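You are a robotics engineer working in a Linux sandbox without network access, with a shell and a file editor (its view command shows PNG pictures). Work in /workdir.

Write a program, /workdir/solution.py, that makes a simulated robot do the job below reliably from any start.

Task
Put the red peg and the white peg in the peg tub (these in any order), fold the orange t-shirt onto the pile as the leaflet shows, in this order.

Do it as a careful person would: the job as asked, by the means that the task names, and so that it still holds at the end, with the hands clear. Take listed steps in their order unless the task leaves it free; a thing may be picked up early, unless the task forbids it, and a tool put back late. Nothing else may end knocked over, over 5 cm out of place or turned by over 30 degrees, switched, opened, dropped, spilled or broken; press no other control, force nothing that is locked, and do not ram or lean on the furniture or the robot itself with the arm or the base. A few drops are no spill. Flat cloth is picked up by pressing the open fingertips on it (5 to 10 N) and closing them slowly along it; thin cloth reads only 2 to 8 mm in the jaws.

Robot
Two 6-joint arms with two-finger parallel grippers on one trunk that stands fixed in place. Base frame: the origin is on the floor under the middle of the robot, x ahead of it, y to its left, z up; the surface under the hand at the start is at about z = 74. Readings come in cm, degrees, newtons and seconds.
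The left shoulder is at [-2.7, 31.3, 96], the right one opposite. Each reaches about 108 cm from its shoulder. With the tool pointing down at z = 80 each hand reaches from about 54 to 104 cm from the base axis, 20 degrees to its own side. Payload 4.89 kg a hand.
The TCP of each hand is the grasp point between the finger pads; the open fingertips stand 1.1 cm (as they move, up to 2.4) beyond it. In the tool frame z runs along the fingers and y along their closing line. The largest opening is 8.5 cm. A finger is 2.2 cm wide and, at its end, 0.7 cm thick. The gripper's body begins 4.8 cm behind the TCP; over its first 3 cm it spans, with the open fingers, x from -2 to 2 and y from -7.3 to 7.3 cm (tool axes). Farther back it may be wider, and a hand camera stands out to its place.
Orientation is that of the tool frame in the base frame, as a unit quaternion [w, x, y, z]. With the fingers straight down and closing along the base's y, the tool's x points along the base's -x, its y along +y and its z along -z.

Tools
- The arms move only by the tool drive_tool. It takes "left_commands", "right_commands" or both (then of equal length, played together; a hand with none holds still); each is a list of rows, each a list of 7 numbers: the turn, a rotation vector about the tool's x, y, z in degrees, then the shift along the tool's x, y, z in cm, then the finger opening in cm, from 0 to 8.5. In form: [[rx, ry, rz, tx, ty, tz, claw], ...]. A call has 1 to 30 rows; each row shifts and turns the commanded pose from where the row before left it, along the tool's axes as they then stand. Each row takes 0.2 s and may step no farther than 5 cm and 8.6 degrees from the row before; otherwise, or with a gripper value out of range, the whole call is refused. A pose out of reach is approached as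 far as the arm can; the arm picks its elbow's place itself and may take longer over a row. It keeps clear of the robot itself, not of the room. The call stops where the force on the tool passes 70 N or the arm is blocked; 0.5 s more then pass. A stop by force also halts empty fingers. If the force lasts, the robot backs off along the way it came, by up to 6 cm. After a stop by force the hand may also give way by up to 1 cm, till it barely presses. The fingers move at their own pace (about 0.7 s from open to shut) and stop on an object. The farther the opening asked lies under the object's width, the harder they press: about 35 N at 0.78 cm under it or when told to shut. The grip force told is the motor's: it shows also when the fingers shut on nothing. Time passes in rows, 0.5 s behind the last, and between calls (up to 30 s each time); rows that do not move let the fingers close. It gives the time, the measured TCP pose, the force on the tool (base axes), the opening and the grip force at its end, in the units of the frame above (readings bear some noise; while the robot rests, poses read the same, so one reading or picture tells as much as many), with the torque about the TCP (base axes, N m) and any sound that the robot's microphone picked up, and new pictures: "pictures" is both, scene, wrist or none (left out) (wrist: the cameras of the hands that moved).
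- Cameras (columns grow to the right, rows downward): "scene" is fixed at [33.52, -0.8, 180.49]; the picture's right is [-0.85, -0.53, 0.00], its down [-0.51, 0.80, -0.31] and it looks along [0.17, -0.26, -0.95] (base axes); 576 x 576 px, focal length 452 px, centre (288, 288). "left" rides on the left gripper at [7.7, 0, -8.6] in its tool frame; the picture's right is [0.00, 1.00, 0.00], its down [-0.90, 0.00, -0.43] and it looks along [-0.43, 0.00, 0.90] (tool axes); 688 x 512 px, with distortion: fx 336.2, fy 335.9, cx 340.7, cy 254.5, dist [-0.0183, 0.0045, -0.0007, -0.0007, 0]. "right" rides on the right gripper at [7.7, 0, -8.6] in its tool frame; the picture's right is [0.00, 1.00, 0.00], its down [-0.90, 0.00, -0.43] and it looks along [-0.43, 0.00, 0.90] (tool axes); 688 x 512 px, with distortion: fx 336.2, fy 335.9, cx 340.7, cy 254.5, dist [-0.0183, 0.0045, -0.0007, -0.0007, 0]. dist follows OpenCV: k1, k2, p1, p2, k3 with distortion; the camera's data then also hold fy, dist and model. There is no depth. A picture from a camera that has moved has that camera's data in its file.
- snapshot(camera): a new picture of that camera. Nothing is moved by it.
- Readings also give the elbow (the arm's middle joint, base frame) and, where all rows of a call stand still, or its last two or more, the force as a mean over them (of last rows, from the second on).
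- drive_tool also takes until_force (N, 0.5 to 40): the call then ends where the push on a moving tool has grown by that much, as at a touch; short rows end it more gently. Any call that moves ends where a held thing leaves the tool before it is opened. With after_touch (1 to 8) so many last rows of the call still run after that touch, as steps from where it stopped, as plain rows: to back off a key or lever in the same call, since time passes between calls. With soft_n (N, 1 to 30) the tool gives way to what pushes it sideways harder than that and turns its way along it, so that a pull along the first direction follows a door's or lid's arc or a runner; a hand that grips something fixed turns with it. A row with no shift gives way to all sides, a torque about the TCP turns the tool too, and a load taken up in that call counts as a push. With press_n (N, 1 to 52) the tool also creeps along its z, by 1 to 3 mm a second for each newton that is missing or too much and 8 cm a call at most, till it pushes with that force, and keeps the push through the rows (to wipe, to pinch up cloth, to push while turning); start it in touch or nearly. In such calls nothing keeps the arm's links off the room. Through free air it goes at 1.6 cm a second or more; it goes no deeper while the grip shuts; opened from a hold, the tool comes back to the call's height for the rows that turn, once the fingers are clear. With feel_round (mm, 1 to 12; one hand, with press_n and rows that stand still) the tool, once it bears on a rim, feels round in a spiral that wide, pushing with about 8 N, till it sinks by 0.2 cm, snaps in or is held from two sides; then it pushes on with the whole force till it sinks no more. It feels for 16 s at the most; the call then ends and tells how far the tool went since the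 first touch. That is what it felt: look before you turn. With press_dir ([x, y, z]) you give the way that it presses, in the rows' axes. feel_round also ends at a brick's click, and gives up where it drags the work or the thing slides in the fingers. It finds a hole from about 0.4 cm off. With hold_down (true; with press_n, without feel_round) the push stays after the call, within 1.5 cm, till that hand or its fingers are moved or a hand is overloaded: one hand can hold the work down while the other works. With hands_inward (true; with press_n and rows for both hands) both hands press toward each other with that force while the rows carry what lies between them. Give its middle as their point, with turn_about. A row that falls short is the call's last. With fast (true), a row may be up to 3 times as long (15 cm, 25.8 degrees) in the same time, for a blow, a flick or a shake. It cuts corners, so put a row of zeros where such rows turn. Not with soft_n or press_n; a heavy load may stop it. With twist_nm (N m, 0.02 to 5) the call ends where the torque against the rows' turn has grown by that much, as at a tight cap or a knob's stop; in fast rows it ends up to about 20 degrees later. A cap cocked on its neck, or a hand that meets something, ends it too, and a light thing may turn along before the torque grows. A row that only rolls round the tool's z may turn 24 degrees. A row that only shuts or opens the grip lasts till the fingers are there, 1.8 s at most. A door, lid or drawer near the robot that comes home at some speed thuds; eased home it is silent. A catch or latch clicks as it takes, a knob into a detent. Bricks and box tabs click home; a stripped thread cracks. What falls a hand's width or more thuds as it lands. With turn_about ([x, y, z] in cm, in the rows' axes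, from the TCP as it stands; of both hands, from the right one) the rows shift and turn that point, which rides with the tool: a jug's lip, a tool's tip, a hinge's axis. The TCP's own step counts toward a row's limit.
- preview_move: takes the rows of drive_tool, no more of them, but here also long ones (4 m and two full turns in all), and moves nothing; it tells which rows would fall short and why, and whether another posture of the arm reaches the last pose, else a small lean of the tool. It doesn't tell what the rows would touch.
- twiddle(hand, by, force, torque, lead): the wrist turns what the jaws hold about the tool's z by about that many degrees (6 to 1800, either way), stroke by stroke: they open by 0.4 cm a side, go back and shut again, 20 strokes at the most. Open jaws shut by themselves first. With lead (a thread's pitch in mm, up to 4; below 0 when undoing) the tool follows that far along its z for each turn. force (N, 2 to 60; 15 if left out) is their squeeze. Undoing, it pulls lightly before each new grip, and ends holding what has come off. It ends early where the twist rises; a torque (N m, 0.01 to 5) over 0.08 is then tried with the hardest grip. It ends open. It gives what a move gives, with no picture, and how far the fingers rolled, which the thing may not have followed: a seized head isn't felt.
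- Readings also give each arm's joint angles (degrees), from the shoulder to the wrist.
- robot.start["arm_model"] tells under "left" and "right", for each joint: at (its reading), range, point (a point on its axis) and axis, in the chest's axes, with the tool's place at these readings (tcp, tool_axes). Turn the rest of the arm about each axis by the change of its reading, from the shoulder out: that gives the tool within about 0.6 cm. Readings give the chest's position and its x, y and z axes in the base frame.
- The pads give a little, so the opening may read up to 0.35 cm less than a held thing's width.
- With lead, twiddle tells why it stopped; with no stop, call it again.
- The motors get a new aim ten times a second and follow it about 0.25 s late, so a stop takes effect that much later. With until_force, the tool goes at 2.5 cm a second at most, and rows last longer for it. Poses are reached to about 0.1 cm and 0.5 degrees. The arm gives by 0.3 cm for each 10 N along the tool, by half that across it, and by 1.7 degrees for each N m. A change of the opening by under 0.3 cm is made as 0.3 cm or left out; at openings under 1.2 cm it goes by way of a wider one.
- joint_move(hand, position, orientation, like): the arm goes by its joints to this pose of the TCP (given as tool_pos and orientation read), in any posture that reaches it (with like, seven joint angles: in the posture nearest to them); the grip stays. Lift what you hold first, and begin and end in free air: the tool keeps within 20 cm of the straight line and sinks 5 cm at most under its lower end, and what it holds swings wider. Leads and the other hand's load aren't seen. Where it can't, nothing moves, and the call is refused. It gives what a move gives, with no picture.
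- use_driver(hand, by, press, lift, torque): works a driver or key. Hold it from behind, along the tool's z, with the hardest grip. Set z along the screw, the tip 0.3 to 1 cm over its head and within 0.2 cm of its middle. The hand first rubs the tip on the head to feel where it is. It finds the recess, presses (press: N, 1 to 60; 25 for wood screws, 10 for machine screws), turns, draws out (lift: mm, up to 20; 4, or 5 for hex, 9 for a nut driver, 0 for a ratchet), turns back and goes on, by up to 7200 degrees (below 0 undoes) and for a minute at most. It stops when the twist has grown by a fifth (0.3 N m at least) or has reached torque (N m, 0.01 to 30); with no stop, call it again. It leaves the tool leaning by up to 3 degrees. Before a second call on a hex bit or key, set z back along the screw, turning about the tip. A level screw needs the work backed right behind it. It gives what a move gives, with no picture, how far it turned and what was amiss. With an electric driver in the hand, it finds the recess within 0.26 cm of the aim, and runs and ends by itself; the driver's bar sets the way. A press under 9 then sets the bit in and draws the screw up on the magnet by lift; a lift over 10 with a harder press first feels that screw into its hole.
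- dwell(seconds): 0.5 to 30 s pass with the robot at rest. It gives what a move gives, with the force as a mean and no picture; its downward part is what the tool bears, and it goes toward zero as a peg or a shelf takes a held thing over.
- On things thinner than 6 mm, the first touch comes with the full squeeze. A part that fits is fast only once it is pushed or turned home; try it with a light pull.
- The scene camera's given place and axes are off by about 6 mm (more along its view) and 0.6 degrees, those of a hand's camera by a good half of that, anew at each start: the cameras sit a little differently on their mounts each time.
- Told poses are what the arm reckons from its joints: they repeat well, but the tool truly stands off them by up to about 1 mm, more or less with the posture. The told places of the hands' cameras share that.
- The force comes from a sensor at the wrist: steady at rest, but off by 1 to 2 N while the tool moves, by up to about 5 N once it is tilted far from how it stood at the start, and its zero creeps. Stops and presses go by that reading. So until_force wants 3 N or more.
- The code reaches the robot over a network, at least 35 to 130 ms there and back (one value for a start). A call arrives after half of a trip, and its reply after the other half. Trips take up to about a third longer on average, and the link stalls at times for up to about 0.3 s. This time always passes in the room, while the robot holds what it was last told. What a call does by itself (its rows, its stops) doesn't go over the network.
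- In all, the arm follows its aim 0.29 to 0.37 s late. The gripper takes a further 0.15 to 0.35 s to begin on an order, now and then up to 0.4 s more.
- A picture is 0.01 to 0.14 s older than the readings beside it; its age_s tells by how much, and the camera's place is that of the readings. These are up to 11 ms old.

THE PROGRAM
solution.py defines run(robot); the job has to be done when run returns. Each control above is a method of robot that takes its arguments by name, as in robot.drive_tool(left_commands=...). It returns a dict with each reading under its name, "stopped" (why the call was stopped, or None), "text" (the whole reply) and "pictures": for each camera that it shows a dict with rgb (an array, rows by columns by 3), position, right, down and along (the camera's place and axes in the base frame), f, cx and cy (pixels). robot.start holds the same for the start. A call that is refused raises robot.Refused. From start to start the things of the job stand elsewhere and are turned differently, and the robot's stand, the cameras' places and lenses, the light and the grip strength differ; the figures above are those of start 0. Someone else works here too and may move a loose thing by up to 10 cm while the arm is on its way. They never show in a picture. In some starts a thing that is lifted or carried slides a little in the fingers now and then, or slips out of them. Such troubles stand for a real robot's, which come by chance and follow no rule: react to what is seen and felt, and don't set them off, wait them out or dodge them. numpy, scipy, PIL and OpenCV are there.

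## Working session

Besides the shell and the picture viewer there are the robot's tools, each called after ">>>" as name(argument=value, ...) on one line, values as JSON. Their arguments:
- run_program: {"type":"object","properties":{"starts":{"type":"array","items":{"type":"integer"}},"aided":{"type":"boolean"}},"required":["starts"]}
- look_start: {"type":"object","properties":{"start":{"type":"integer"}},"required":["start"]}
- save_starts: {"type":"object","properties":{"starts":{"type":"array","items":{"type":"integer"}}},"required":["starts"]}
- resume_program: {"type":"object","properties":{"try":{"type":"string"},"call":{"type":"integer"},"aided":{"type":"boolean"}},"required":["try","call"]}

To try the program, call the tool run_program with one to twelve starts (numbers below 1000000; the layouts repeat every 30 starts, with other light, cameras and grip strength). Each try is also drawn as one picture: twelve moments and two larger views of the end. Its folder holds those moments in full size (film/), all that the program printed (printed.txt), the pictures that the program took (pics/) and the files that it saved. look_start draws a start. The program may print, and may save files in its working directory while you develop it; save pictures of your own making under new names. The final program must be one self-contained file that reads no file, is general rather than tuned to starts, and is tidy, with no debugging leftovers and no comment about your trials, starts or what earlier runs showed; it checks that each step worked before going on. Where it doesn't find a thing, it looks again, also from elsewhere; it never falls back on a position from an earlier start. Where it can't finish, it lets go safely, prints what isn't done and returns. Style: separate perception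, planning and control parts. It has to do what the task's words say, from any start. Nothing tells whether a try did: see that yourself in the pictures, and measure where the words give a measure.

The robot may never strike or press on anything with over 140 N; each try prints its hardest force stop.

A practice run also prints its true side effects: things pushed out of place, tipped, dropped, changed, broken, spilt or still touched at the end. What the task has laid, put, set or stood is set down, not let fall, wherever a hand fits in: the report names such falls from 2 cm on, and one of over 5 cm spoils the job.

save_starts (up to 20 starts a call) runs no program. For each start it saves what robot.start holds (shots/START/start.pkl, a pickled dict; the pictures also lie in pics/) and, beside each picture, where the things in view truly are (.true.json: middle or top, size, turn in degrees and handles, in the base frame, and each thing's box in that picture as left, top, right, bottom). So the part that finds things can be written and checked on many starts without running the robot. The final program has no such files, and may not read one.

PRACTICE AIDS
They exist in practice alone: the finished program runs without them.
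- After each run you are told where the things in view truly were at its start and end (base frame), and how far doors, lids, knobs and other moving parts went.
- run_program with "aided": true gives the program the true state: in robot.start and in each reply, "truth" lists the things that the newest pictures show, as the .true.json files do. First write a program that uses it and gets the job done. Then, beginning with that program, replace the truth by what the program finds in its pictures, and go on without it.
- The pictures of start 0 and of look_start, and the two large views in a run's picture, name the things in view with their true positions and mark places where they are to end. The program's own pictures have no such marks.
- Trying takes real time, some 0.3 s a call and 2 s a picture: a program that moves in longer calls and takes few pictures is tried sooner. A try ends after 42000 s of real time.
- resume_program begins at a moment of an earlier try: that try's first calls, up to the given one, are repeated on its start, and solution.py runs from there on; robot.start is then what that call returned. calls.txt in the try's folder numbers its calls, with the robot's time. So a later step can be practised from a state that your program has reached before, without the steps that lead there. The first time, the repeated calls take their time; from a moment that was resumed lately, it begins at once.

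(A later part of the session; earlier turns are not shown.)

View /tmp/s1.png

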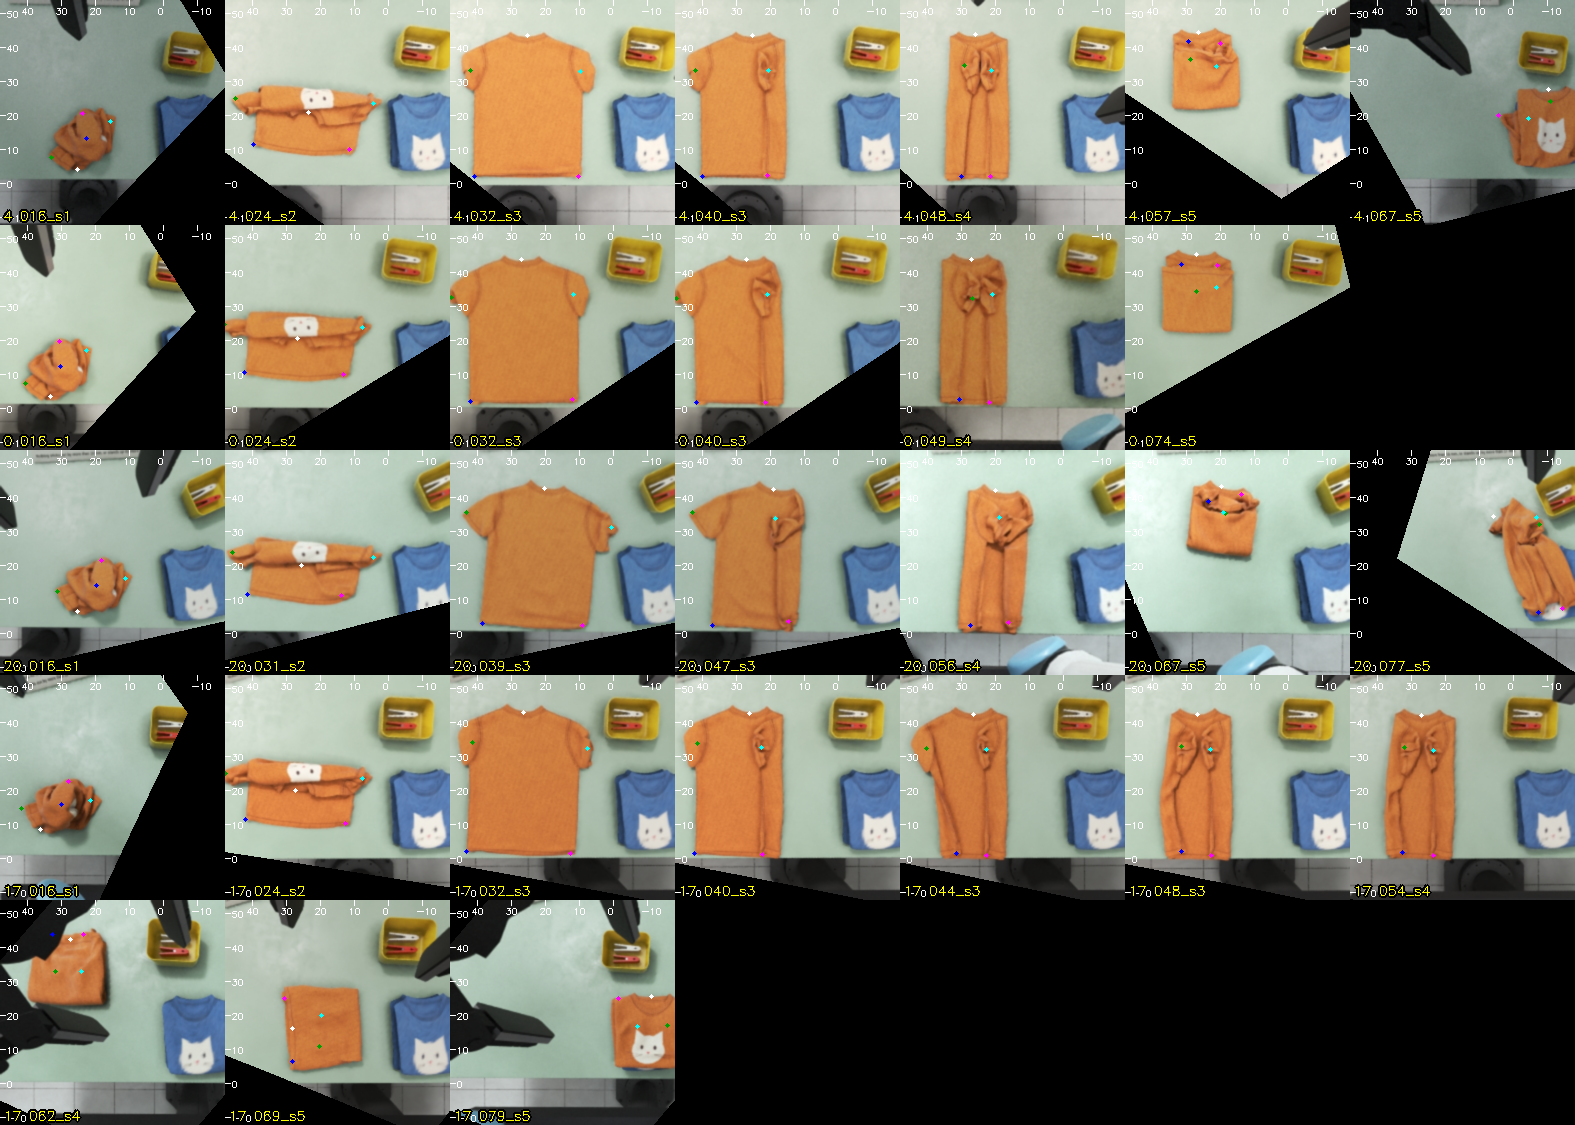

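View /tmp/s2.png

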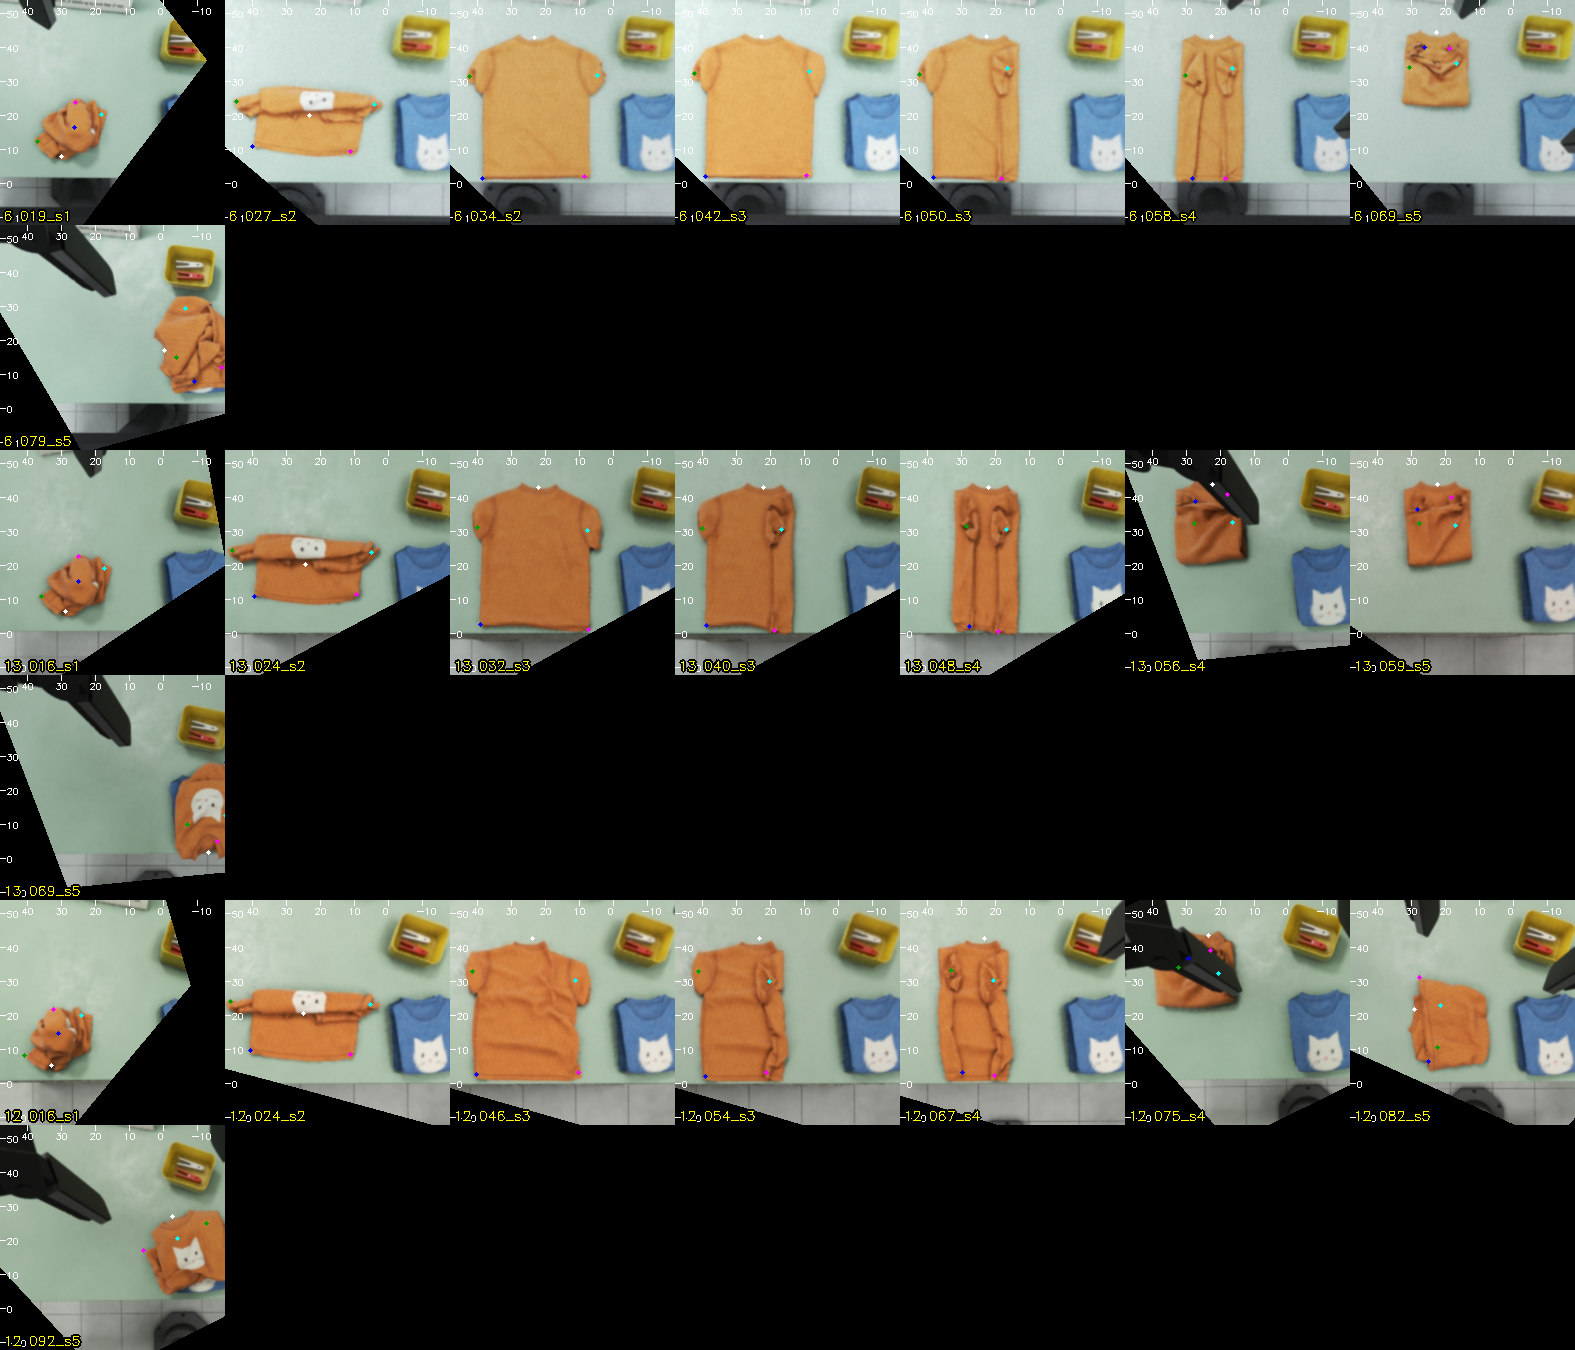

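View /tmp/s3.png

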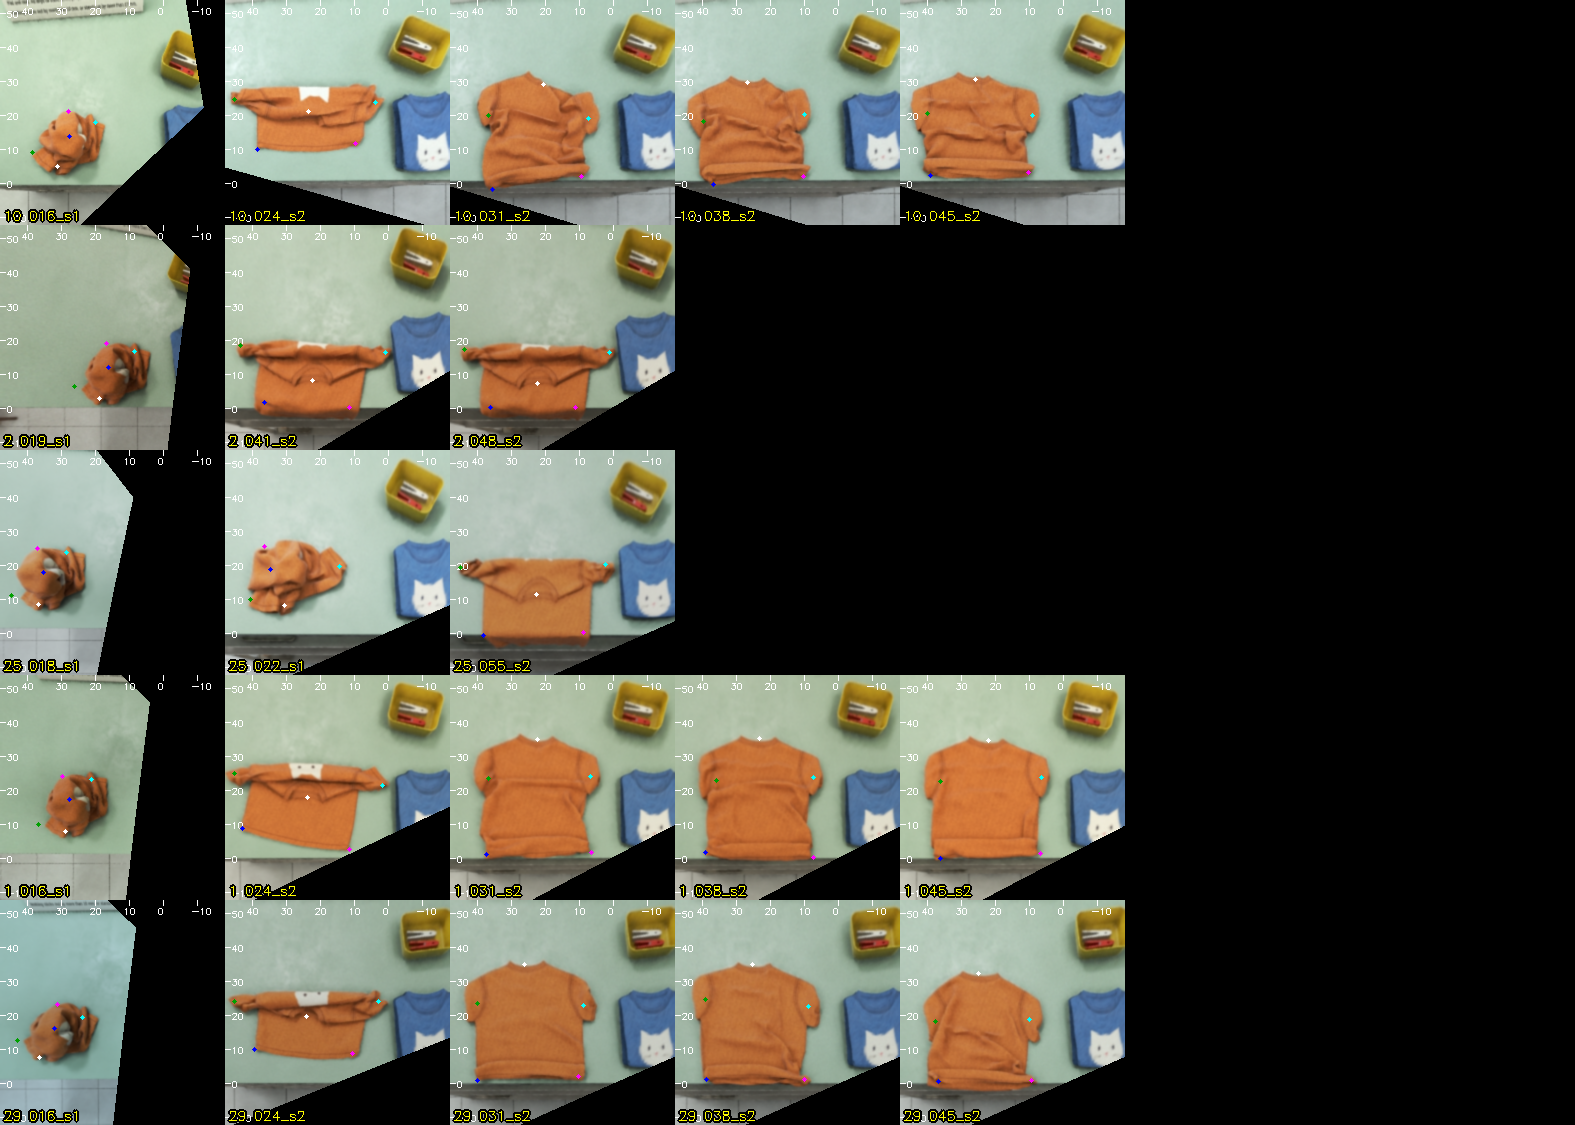

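```bash
cd /workdir; ls; wc -l src/*.py dev/*.py; cat dev/var.py; cat dev/mk.sh
```

```text
dev
old
pics
runs
shots
solution.py
src
start0
   180 src/10_geometry.py
   288 src/20_perception.py
   249 src/30_routes.py
   210 src/35_moves.py
   127 src/40_control.py
   334 src/50_job.py
    35 dev/arm.py
   115 dev/base.py
    37 dev/chain.py
    26 dev/col.py
    15 dev/e1.py
    39 dev/e2.py
    65 dev/e3.py
    18 dev/e4.py
   196 dev/e5.py
    13 dev/e6.py
   105 dev/instr.py
    36 dev/layouts.py
    52 dev/lib.py
    25 dev/mock0.py
    48 dev/mock1.py
    75 dev/mock2.py
    14 dev/ortho.py
    19 dev/sheet.py
    12 dev/var.py
  2333 total
VAR={4:dict(up='d',tr='d'),
     0:dict(up='a',spin=1,tr='a',scoop=1,spinclose=(0,)),
     20:dict(up='e',spin=1,tr='d',spinclose=(90,)),
     17:dict(up='d',mirror=0,spin=2,tr='a'),
     6:dict(up='b',spin=1,tr='d',trmirror=0,scoop=1,lean=40,press=2.5,spinclose=(0,)),
     10:dict(up='d',arc=11,spin=1,tr='a',press=7,spinclose=(0,)),
     13:dict(up='a',spin=1,tr='d',trmirror=0,scoop=1,spinclose=(90,),press=7),
     12:dict(up='e',spin=2,tr='d',trmirror=0,lean=0),
     2:dict(up='d',spin=1,tr='a'),
     25:dict(up='a',spin=1,tr='b',scoop=1),
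     1:dict(up='e',spin=2,tr='a'),
     29:dict(up='d',arc=7,spin=1,tr='e',press=3)}
cd /workdir
python3 -c "
import pickle
L=pickle.load(open('dev/layouts.pkl','rb'))
print('LAY=',{k:(float(v['th']),round(float(v['a0']),1),round(float(v['b0']),1),v['T']['orange t-shirt']['centre'][:2],v['T']['pile']['centre'][:2],v['T']['pile']['yaw']) for k,v in L.items()})" > /tmp/lay.py
cat src/[1-5]*.py dev/instr.py /tmp/lay.py dev/var.py "$@" > ${OUT:-solution.py}
```

```bash
cd /workdir; cat src/10_geometry.py src/35_moves.py
```

```text
import re
from collections import namedtuple
from dataclasses import dataclass, replace
from itertools import product

import cv2
import numpy as np
from scipy.ndimage import convolve1d
from scipy.spatial.distance import cdist
from scipy.spatial.transform import Rotation

# Lengths are in cm and angles in degrees. Work is planned in the table's frame:
# a runs inward from its near edge, b to the left, h up from its top.

HANDS = ('left', 'right')
SIDE = {'left': 1, 'right': -1}
TABLE_Z = 74.0
UP = np.array([0., 0., 1.])


class Trouble(Exception):
    """A step could not be planned or did not work."""


# ---------------------------------------------------------------- geometry

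def unit(v):
    v = np.asarray(v, float)
    return v / np.linalg.norm(v, axis=-1, keepdims=True)


def heading(v):
    return float(np.degrees(np.arctan2(v[1], v[0])))


def towards(angle):
    return np.array([np.cos(np.radians(angle)), np.sin(np.radians(angle))])


def wrap(angle, period=360):
    return (angle + period / 2) % period - period / 2


@dataclass
class Frame:
    """A level frame: its origin and the heading of its first axis."""
    origin: np.ndarray
    angle: float

    @property
    def axes(self):
        return np.array([towards(self.angle), towards(self.angle + 90)])

    def local(self, points):
        return (np.asarray(points, float) - self.origin) @ self.axes.T

    def outer(self, points):
        return self.origin + np.asarray(points, float) @ self.axes

    def moved(self, shift):
        return Frame(self.origin + shift, self.angle)

    def direction(self, v):
        """A direction of the robot's base frame in this frame."""
        return np.append(self.axes @ np.asarray(v[:2], float), v[2])

    def place(self, p):
        """A point of the robot's base frame in this frame, with its height over the table."""
        return np.append(self.local(p[:2]), p[2] - TABLE_Z)


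@dataclass
class Box:
    """Something that stands on the table: its middle and heading, half its length and width, its height."""
    frame: Frame
    half: np.ndarray
    height: float

    @property
    def corners(self):
        return self.frame.outer(np.array([[1, 1], [1, -1], [-1, -1], [-1, 1]]) * self.half)

    def distance(self, points):
        return np.linalg.norm(np.maximum(0, np.abs(self.frame.local(points)) - self.half), axis=-1)


# ---------------------------------------------------------------- arm model
# A spot is [a, b, h, yaw, lean_a, lean_b]: where the fingertips are, the heading of the
# tool's -x (its camera is behind) and the way and angle by which the fingers lean.

FINGER_TIP = 2.4
FINGER_HALF_WIDTH = 1.1
HAND_CAMERA = np.array([7.7, 0., -8.6])
UPPER_ARM, FOREARM, WRIST_SIDE, WRIST_LINK, TOOL_LENGTH = 42.5, 39.2, 13.4, 10.0, 24.2
LONGEST, SHORTEST, MOST_ROLL, MOST_RISE = 80.8, 20.0, 163.0, 120.0
TRUNK_FRONT, TRUNK_TOP = 18.0, 11.0
# Spheres that cover the gripper: centre in tool axes, and radius.
TOOL_SPHERES = np.array([[0, 0, -26, 4.6], [0, 0, -20, 4.3], [0, 0, -15, 4.3], [0, 0, -10.5, 4.2],
                         [7.3, 0, -10, 2.9], [0, 4.4, -6, 2.2], [0, -4.4, -6, 2.2], [0, 0, -6, 2.2],
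                         [0, 0, -2, 2.0], [0, 0, 1, 2.0]])
UPPER_SPHERES, FINGER_SPHERES = 13, 2


def tool_poses(spots):
    """TCP positions and orientations of spots."""
    spots = np.atleast_2d(spots)
    yaw = np.radians(spots[:, 3])
    c, s, o = np.cos(yaw), np.sin(yaw), np.zeros(len(spots))
    down = np.array([[-c, -s, o], [-s, c, o], [o, o, o - 1]]).transpose(2, 0, 1)
    lean = Rotation.from_rotvec(np.stack([spots[:, 5], -spots[:, 4], o], 1), degrees=True)
    turn = lean.as_matrix() @ down
    clear = FINGER_HALF_WIDTH * np.abs(turn[:, 2, :1])
    return spots[:, :3] - FINGER_TIP * turn[:, :, 2] + clear * UP, turn


def spot_of(position, turn, yaw_near):
    """The spot of a TCP pose, with the yaw that is nearest to yaw_near."""
    along = turn[:, 2]
    level = np.hypot(*along[:2])
    lean = along[:2] / max(level, 1e-9) * np.degrees(np.arctan2(level, -along[2]))
    upright = Rotation.from_rotvec([-lean[1], lean[0], 0], degrees=True).as_matrix() @ turn
    yaw = yaw_near + wrap(heading(-upright[:, 0]) - yaw_near)
    tip = position + FINGER_TIP * along - FINGER_HALF_WIDTH * abs(turn[2, 0]) * UP
    return np.array([*tip, yaw, *lean])


class Arm:
    """Reach and bulk of one arm, in the given frame."""

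    def __init__(self, hand, frame):
        self.side = SIDE[hand]
        self.frame = frame
        self.base = frame.place([6.0, 42.0 * self.side, 96.0])
        self.ahead = -frame.angle

    def bearing(self, point):
        return self.ahead + wrap(heading(np.asarray(point[:2]) - self.base[:2]) - self.ahead)

    def distance(self, point):
        return float(np.linalg.norm(np.asarray(point[:2]) - self.base[:2]))

    def rest(self, outward):
        bearing = self.ahead + outward * self.side
        return np.array([*(self.base[:2] + 52 * towards(bearing)), 38, bearing, 0, 0])

    def posture(self, spots):
        """For each spot: how hard it is on the arm (inf if out of reach), and spheres over the arm."""
        spots = np.atleast_2d(spots)
        tcp, turn = tool_poses(spots)
        wrist3 = tcp - TOOL_LENGTH * turn[:, :, 2]
        out = wrist3 - self.base
        radius = np.hypot(out[:, 0], out[:, 1])
        swing = np.arctan2(out[:, 1], out[:, 0]) + self.side * np.arcsin(np.minimum(1, WRIST_SIDE / radius))
        forward = np.stack([np.cos(swing), np.sin(swing), 0 * swing], 1)
        left = np.cross(UP, forward)
        wrist2 = wrist3 - WRIST_LINK * unit(np.cross(turn[:, :, 2], left))
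        wrist1 = wrist2 + self.side * WRIST_SIDE * left
        span = np.linalg.norm(wrist1 - self.base, axis=1)
        rise = np.arctan2(wrist1[:, 2] - self.base[2], ((wrist1 - self.base) * forward).sum(1)) + np.arccos(
            np.clip((UPPER_ARM ** 2 + span ** 2 - FOREARM ** 2) / (2 * UPPER_ARM * span), -1, 1))
        elbow = self.base + UPPER_ARM * (forward * np.cos(rise)[:, None] + UP * np.sin(rise)[:, None])
        link = (wrist3 - wrist2) / WRIST_LINK
        roll = np.degrees(np.arctan2((turn[:, :, 0] * np.cross(turn[:, :, 2], link)).sum(1),
                                     -(turn[:, :, 0] * link).sum(1)))
        wound = spots[:, 3] - self.ahead - wrap(np.degrees(swing) - self.ahead)
        fine = ((span < LONGEST) & (span > SHORTEST) & (radius > 22) & (rise < np.radians(MOST_RISE))
                & (np.abs(roll) < MOST_ROLL) & (np.abs(wound) < 215) & ((np.abs(wound) < 120) | (wound * roll > 0)))
        strain = (np.maximum(0, span - 78) / 1.5) ** 2 + (np.maximum(0, 28 - np.minimum(span, radius)) / 5) ** 2

        inner = -self.side * 13.8 * left
        links = [(self.base + inner, self.base + 0 * inner, 2, 10.5), (self.base + inner, elbow + inner, 4, 7.5),
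                 (elbow, wrist1, 7, 4.4), (wrist1, wrist2, 3, 4.6), (wrist2, (wrist2 + wrist3) / 2, 2, 4.6)]
        centres = [p + (q - p) * t for p, q, count, _ in links for t in np.linspace(0, 1, count)]
        centres += [tcp + turn @ sphere[:3] for sphere in TOOL_SPHERES]
        centres = np.stack(centres, 1)
        radii = np.array([size for _, _, count, size in links for _ in range(count)] + list(TOOL_SPHERES[:, 3]))
        off_trunk = np.hypot(np.maximum(0, self.frame.outer(centres[:, :, :2])[:, :, 0] - TRUNK_FRONT),
                             np.maximum(0, centres[:, :, 2] - TRUNK_TOP))
        fine &= (off_trunk > radii)[:, UPPER_SPHERES:].all(1)
        return np.where(fine, strain, np.inf), centres, radii


# ---------------------------------------------------------------- planning: the moves of the job
# Each function yields the ways to do one step. A hold on cloth leaves the point under its inner finger
# between the fingertips, so that is the point which a fold takes to its mirror image.

PEG_OPENING, PEG_CARRY = 4.2, 7.5
SLEEVE_SPAN, HEM_SPAN = 41.0, 28.0
SWING = [(-14, 44), (0, 44), (0, 44), (0, 44), (0, 31), (-5, 20), (-11, 13)]
LEAST_FLAP = 2.5


def peg_moves(peg, floor, tub, slot):
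    """Takes a peg to one side of the tub (slot: 1 or -1) and lowers it."""
    hold = Hold(peg.origin, floor + 0.25, peg.angle + 90, PEG_OPENING, slack=0, hover=7)
    place = tub.frame.outer([0, 1.5 * slot])
    for hand, skew, tilt in product(HANDS, (0, 25, -25), (0, 14)):
        turn = wrap(tub.frame.angle + skew - peg.angle, 180)
        keys = [Key(point, height, by, wish=(tilt, 0), mode='level', steady=steady) for point, height, by, steady in
                ((peg.origin, PEG_CARRY, 0, 25), (place, PEG_CARRY, turn, 25), (place, 1.2, turn, 30))]
        yield Move({hand: hold}, {'carry': {hand: keys[:2]}, 'lower': {hand: keys[2:]}}, Frame(place, 0),
                   (abs(skew) + tilt) / 4)


def abreast(line, span, path, turn, **how):
    """Keys for both hands, a span apart across a frame's first axis; path: places along it, with heights."""
    return {hand: [Key(line.outer([along, SIDE[hand] * span / 2]), height, turn, **how) for along, height in path]
            for hand in HANDS}


def inner_point(hold):
    return hold.point - hold.opening / 2 * towards(hold.closing)


def sleeve_holds(points):
    ends = sleeve_ends(points)
    across = heading(ends[0] - ends[1])
    grips = [end + 2.7 * unit(points[np.linalg.norm(points - end, axis=1) < 4].mean(0) - end) for end in ends]
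    return {hand: Hold(grip, 1.0, across + 90, 4.0, slack=90, hover=13) for hand, grip in zip(HANDS, grips)}, across


def sleeve_moves(points, middle):
    """Lifts the heap by the sleeves that stick out of it, spreads them and lays it with the hem nearest."""
    holds, across = sleeve_holds(points)
    turn = wrap(90 - across)
    for end, aside in ((24, 0), (20, 0), (20, 2), (17, 2)):
        line = Frame(np.array([end, middle - aside]), 0)
        lift = abreast(line, 34, [(-14, 38)], turn)
        for hand, hold in holds.items():
            lift[hand].insert(0, Key(hold.point + 2 * SIDE[hand] * towards(across), 14))
        lay = abreast(line, SLEEVE_SPAN, [(-20, 36), (-18.5, 29), (-4.5, 14)], turn)
        for hand, keys in abreast(line, SLEEVE_SPAN - 2 * aside, [(0, 1.5)], turn).items():
            lay[hand] += keys
        spread = abreast(line, SLEEVE_SPAN + 4, [(-14, 38)], turn, steady=30)
        yield Move(holds, {'lift': lift, 'spread': spread, 'lay': lay}, line.moved([-16, 0]), 24 - end + 2 * aside)


def fetch_moves(points, middle):
    """Drags the heap by one sleeve to where both hands reach it well."""
    holds, _ = sleeve_holds(points)
    goal = np.array([13, middle - 3])
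    for hand in HANDS:
        hold = holds['right']
        keys = [Key(hold.point, 5), Key(hold.point + goal - points.mean(0), 5),
                Key(hold.point + goal - points.mean(0), 1.5)]
        yield Move({hand: hold}, {'lay': {hand: keys}}, Frame(goal, 0))


def hem_moves(points, middle, hem):
    """Lifts the shirt by the corners of its hem, swings it out and draws it back flat, with the hem at a = hem."""
    corners = [extreme(points, (-1, 0.7 * SIDE[hand])) for hand in HANDS]
    edge = Frame(0, heading(corners[0] - corners[1]) - 90)
    holds = {hand: Hold(corner + edge.outer([0.9, -1.4 * SIDE[hand]]), 0.7, edge.angle + 180, 2.2)
             for hand, corner in zip(HANDS, corners)}
    line, turn = Frame(np.array([0, middle]), 0), -wrap(edge.angle)
    for far in (28, 24, 21, 18):
        lift = abreast(line, HEM_SPAN, [(far - 16, 44)], turn)
        for hand, hold in holds.items():
            lift[hand].insert(0, Key(hold.point + edge.outer([5, 0]), 14))
        legs = {'lift': lift, 'back': abreast(line, HEM_SPAN, [(far - 28, 44)], turn),
                'swing': abreast(line.moved([far, 0]), HEM_SPAN, SWING, turn, steady=60),
                'lay': abreast(line, HEM_SPAN, [((far - 11 + hem) / 2, 6), (hem + 1, 1.2)], turn)}
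        yield Move(holds, legs, line.moved([hem, 0]), 28 - far)


def flap_keys(hold, crease, high, end, loss, pull=0.0):
    """Keys that take a hold over a crease, given as a frame on it that heads the way of the fold.
    With a pull, the cloth is first dragged so far the other way, and the crease with it."""
    start = crease.local(inner_point(hold)) - [pull, 0]
    goal = np.array([-start[0] - 2 * pull - loss, start[1]])
    turn = -2 * wrap(hold.closing - crease.angle, 180) * V.get('mirror', 1)
    turn = 0.0 if abs(turn) > 170 else turn
    lean = -V.get('lean', 25) * towards(crease.angle)
    keys = []
    if pull:
        keys += [Key(crease.outer(start + [pull + 1.5, 0]), 5, steady=2), Key(crease.outer(start + [2.4, 0]), 7.5, steady=2)]
    for angle in np.radians([50, 90, 130, 180][bool(pull):]):
        part = (1 - np.cos(angle)) / 2
        keys.append(Key(crease.outer(start + part * (goal - start)), 0.8 + part * (end - 0.8) + high * np.sin(angle),
                        part * turn, part, -lean * np.cos(angle), steady=2))
    return keys


def overhangs(shirt, side, half_width):
    """Lists of places on the shirt's edge from which its flap can be folded: at the hem and at the sleeve.
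    In each, the best place is first."""
    points = shirt.points
    tip = extreme(points[points[:, 0] > 12], (0, side))
    stations = np.array([2.2, tip[0] - 3, tip[0] - 6])
    hem, *lower = np.column_stack([stations, extents(points, 0, stations)[int(side > 0)]])
    places = [[place for place in group if side * place[1] > half_width + LEAST_FLAP] for group in ([hem], [tip, *lower])]
    return [group for group in places if group]


def side_moves(shirt, side, half_width, pulls):
    """Folds one side and its sleeve in, with both hands or else with one."""
    groups = overhangs(shirt, side, half_width)
    crease = Frame(shirt.frame.outer([0, side * half_width]), shirt.frame.angle - 90 * side)
    choices = [(places, 0) for places in product(*map(enumerate, groups))]
    if len(groups) > 1 and not any(pulls):
        choices += [(((0, groups[0][0]),), 40)]
    for (places, penalty), pull, order in product(choices, pulls, (HANDS, HANDS[::-1])):
        holds, keys = {}, {}
        for hand, (_, place) in zip(order, places):
            holds[hand] = Hold(shirt.frame.outer(place - [0, 0.8 * side]), 0.7, crease.angle + 180, 3.4, tilt=5)
            high = max(2.5, 0.62 * (abs(place[1]) - 2.5 - half_width))
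            keys[hand] = flap_keys(holds[hand], crease, high, 1.6 + 0.4 * (place[0] > 12), 0.4, pull)
        yield Move(holds, {'lay': keys}, shirt.frame.moved(-pull * towards(crease.angle)),
                   penalty + pull + 12 * sum(rank for rank, _ in places))


def corner_hold(shirt, side, kind, height, opening):
    inset, closing = {'d': ((0.45 * opening - 0.2,) * 2, 180 - 45 * side), 'a': ((2.5 - opening / 2, 2.0), 180),
                      'e': ((2.2, 2.5 - opening / 2), 90 * side), 'b': ((1.0, 2.0), 90 * side)}[kind]
    return Hold(shirt.frame.outer(shirt.corner(side) + np.multiply(inset, [1, -side])), height,
                shirt.frame.angle + closing, opening, slack=30, tilt=5 * (kind != 'b'))


def hem_up_moves(shirt, length):
    """Folds the hem up to the collar, so that the packet is so long."""
    holds = {hand: corner_hold(shirt, SIDE[hand], V.get('up', 'd'), 1.0, 3.4) for hand in HANDS}
    crease = Frame(shirt.frame.outer([shirt.length - length, 0]), shirt.frame.angle)
    for pull in V.get('pulls', (0, 6, 12, 17)):
        keys = {hand: flap_keys(hold, crease, V.get('arc', 9), 2.6, 1.0, pull) for hand, hold in holds.items()}
        yield Move(holds, {'lay': keys}, crease.moved(-pull * towards(crease.angle)), pull)


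def spin_moves(packet, middle):
    """Turns the packet round on the table under the open fingertips, till its collar is nearest."""
    centre = packet.frame.outer([packet.length / 2, 0])
    goal = np.array([packet.length / 2 + 3, max(middle - 9, min(centre[1], middle))])
    for hand, turn, closing in product(HANDS, (180, -180), V.get('spinclose', (0, 90))):
        turn -= wrap(packet.frame.angle)
        hold = Hold(centre, 3.0, packet.frame.angle + closing, 8.5, slack=30)
        keys = [Key(goal, 3.0, turn * part, mode='level', steady=10) for part in (0.25, 0.5, 0.75, 1)]
        yield Move({hand: hold}, {'spin': {hand: keys}}, Frame(goal + [packet.length / 2, 0], 180))


def stack_moves(packet, pile):
    """Lifts the packet by its fold and lays it on the pile collar first, which turns it over."""
    kind = V.get('tr', 'd')
    holds = {hand: corner_hold(packet, -SIDE[hand], kind, 1.4, 3.8) for hand in HANDS}
    start = packet.frame.local([inner_point(holds[hand]) for hand in HANDS])
    inset, span = start[:, 0].mean(), start[1, 1] - start[0, 1]
    hanging = packet.length - inset
    twist = wrap(pile.frame.angle - packet.frame.angle - 180)
    turns = (twist, twist - 360 * np.sign(twist)) if abs(twist) > 120 else (twist,)
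    top = packet.frame.outer([inset + 7, 0])
    for turn, far in product(turns, (15, 12, 9.5)):
        path = [(far, hanging + 8.5), (far - 1.5 * (far > 10), hanging + 2.5), (min(4, far - 7), hanging - 3),
                (-4, 10), (inset - packet.length / 2, pile.height + 2.2)]
        legs = {'lift': {}, 'lay': {}}
        for hand, hold in holds.items():
            mirror = -2 * wrap(hold.closing - packet.frame.angle, 180) * (kind == 'd') * V.get('trmirror', 1)
            out = SIDE[hand] * span / 2
            rise = [Key(packet.frame.outer([inset + 2, -out]), 10, mirror / 4, 0.25),
                    Key(packet.frame.outer([inset + 7, -out]), hanging + 7, mirror / 2, 0.5)]
            count = int(abs(turn) / 18)
            for part in np.arange(1, count + 1) / max(count, 1):
                line = Frame(top + 0.6 * part ** 2 * (pile.frame.outer([far, 0]) - top), packet.frame.angle + part * turn)
                rise.append(Key(line.outer([0, -out]), hanging + 9, mirror / 2 + part * turn, 0.5))
            legs['lift'][hand] = rise
            legs['lay'][hand] = [Key(pile.frame.outer([along, out]), height, turn + mirror * flip, flip,
                                     70 * (flip - 0.5) * towards(pile.frame.angle))
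                                 for (along, height), flip in zip(path, (0.5, 0.6, 0.8, 1, 1))]
        yield Move(holds, legs, pile.frame.moved(-packet.length / 2 * towards(pile.frame.angle)), 2 * (15 - far),
                   (-int(np.sign(turn)),) if abs(turn) > 120 else (1, -1))


def turn_moves(packet, middle, arms):
    """Lifts the packet by its fold, turns it by a quarter and lays it back on the table."""
    holds = {hand: corner_hold(packet, SIDE[hand], V.get('tr', 'd'), 1.4, 3.8) for hand in HANDS}
    start = packet.frame.local([inner_point(holds[hand]) for hand in HANDS])
    inset, span = start[:, 0].mean(), start[0, 1] - start[1, 1]
    hanging = packet.length - inset
    top = packet.frame.outer([inset + 7, 0])
    for angle, aside in product(arms['left'].ahead + np.array([90, -90]), (0, 8)):
        goal, turn = Frame(np.array([17, middle - aside]), angle), wrap(angle - packet.frame.angle)
        path = [(14, hanging + 4.3), (12.5, hanging - 1.7), (4, hanging - 7), (-4, 6), (inset - packet.length / 2, 2.2)]
        legs = {'lift': {}, 'lay': {}}
        for hand in HANDS:
            out = SIDE[hand] * span / 2
            rise = [Key(packet.frame.outer([inset + 2, out]), 10), Key(packet.frame.outer([inset + 7, out]), hanging + 5)]
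            for part in np.linspace(0, 1, 6)[1:]:
                line = Frame(top + part * (goal.outer([12, 0]) - top), packet.frame.angle + part * turn)
                rise.append(Key(line.outer([0, out]), hanging + 5, part * turn))
            legs['lift'][hand] = rise
            legs['lay'][hand] = [Key(goal.outer([along, out]), height, turn) for along, height in path]
        yield Move(holds, legs, goal.moved(-packet.length / 2 * towards(angle)),
                   aside / 4 + 3 * max(0, *(arms[hand].distance(goal.outer([-10, -7 * SIDE[hand]])) - 80 for hand in HANDS)))
```

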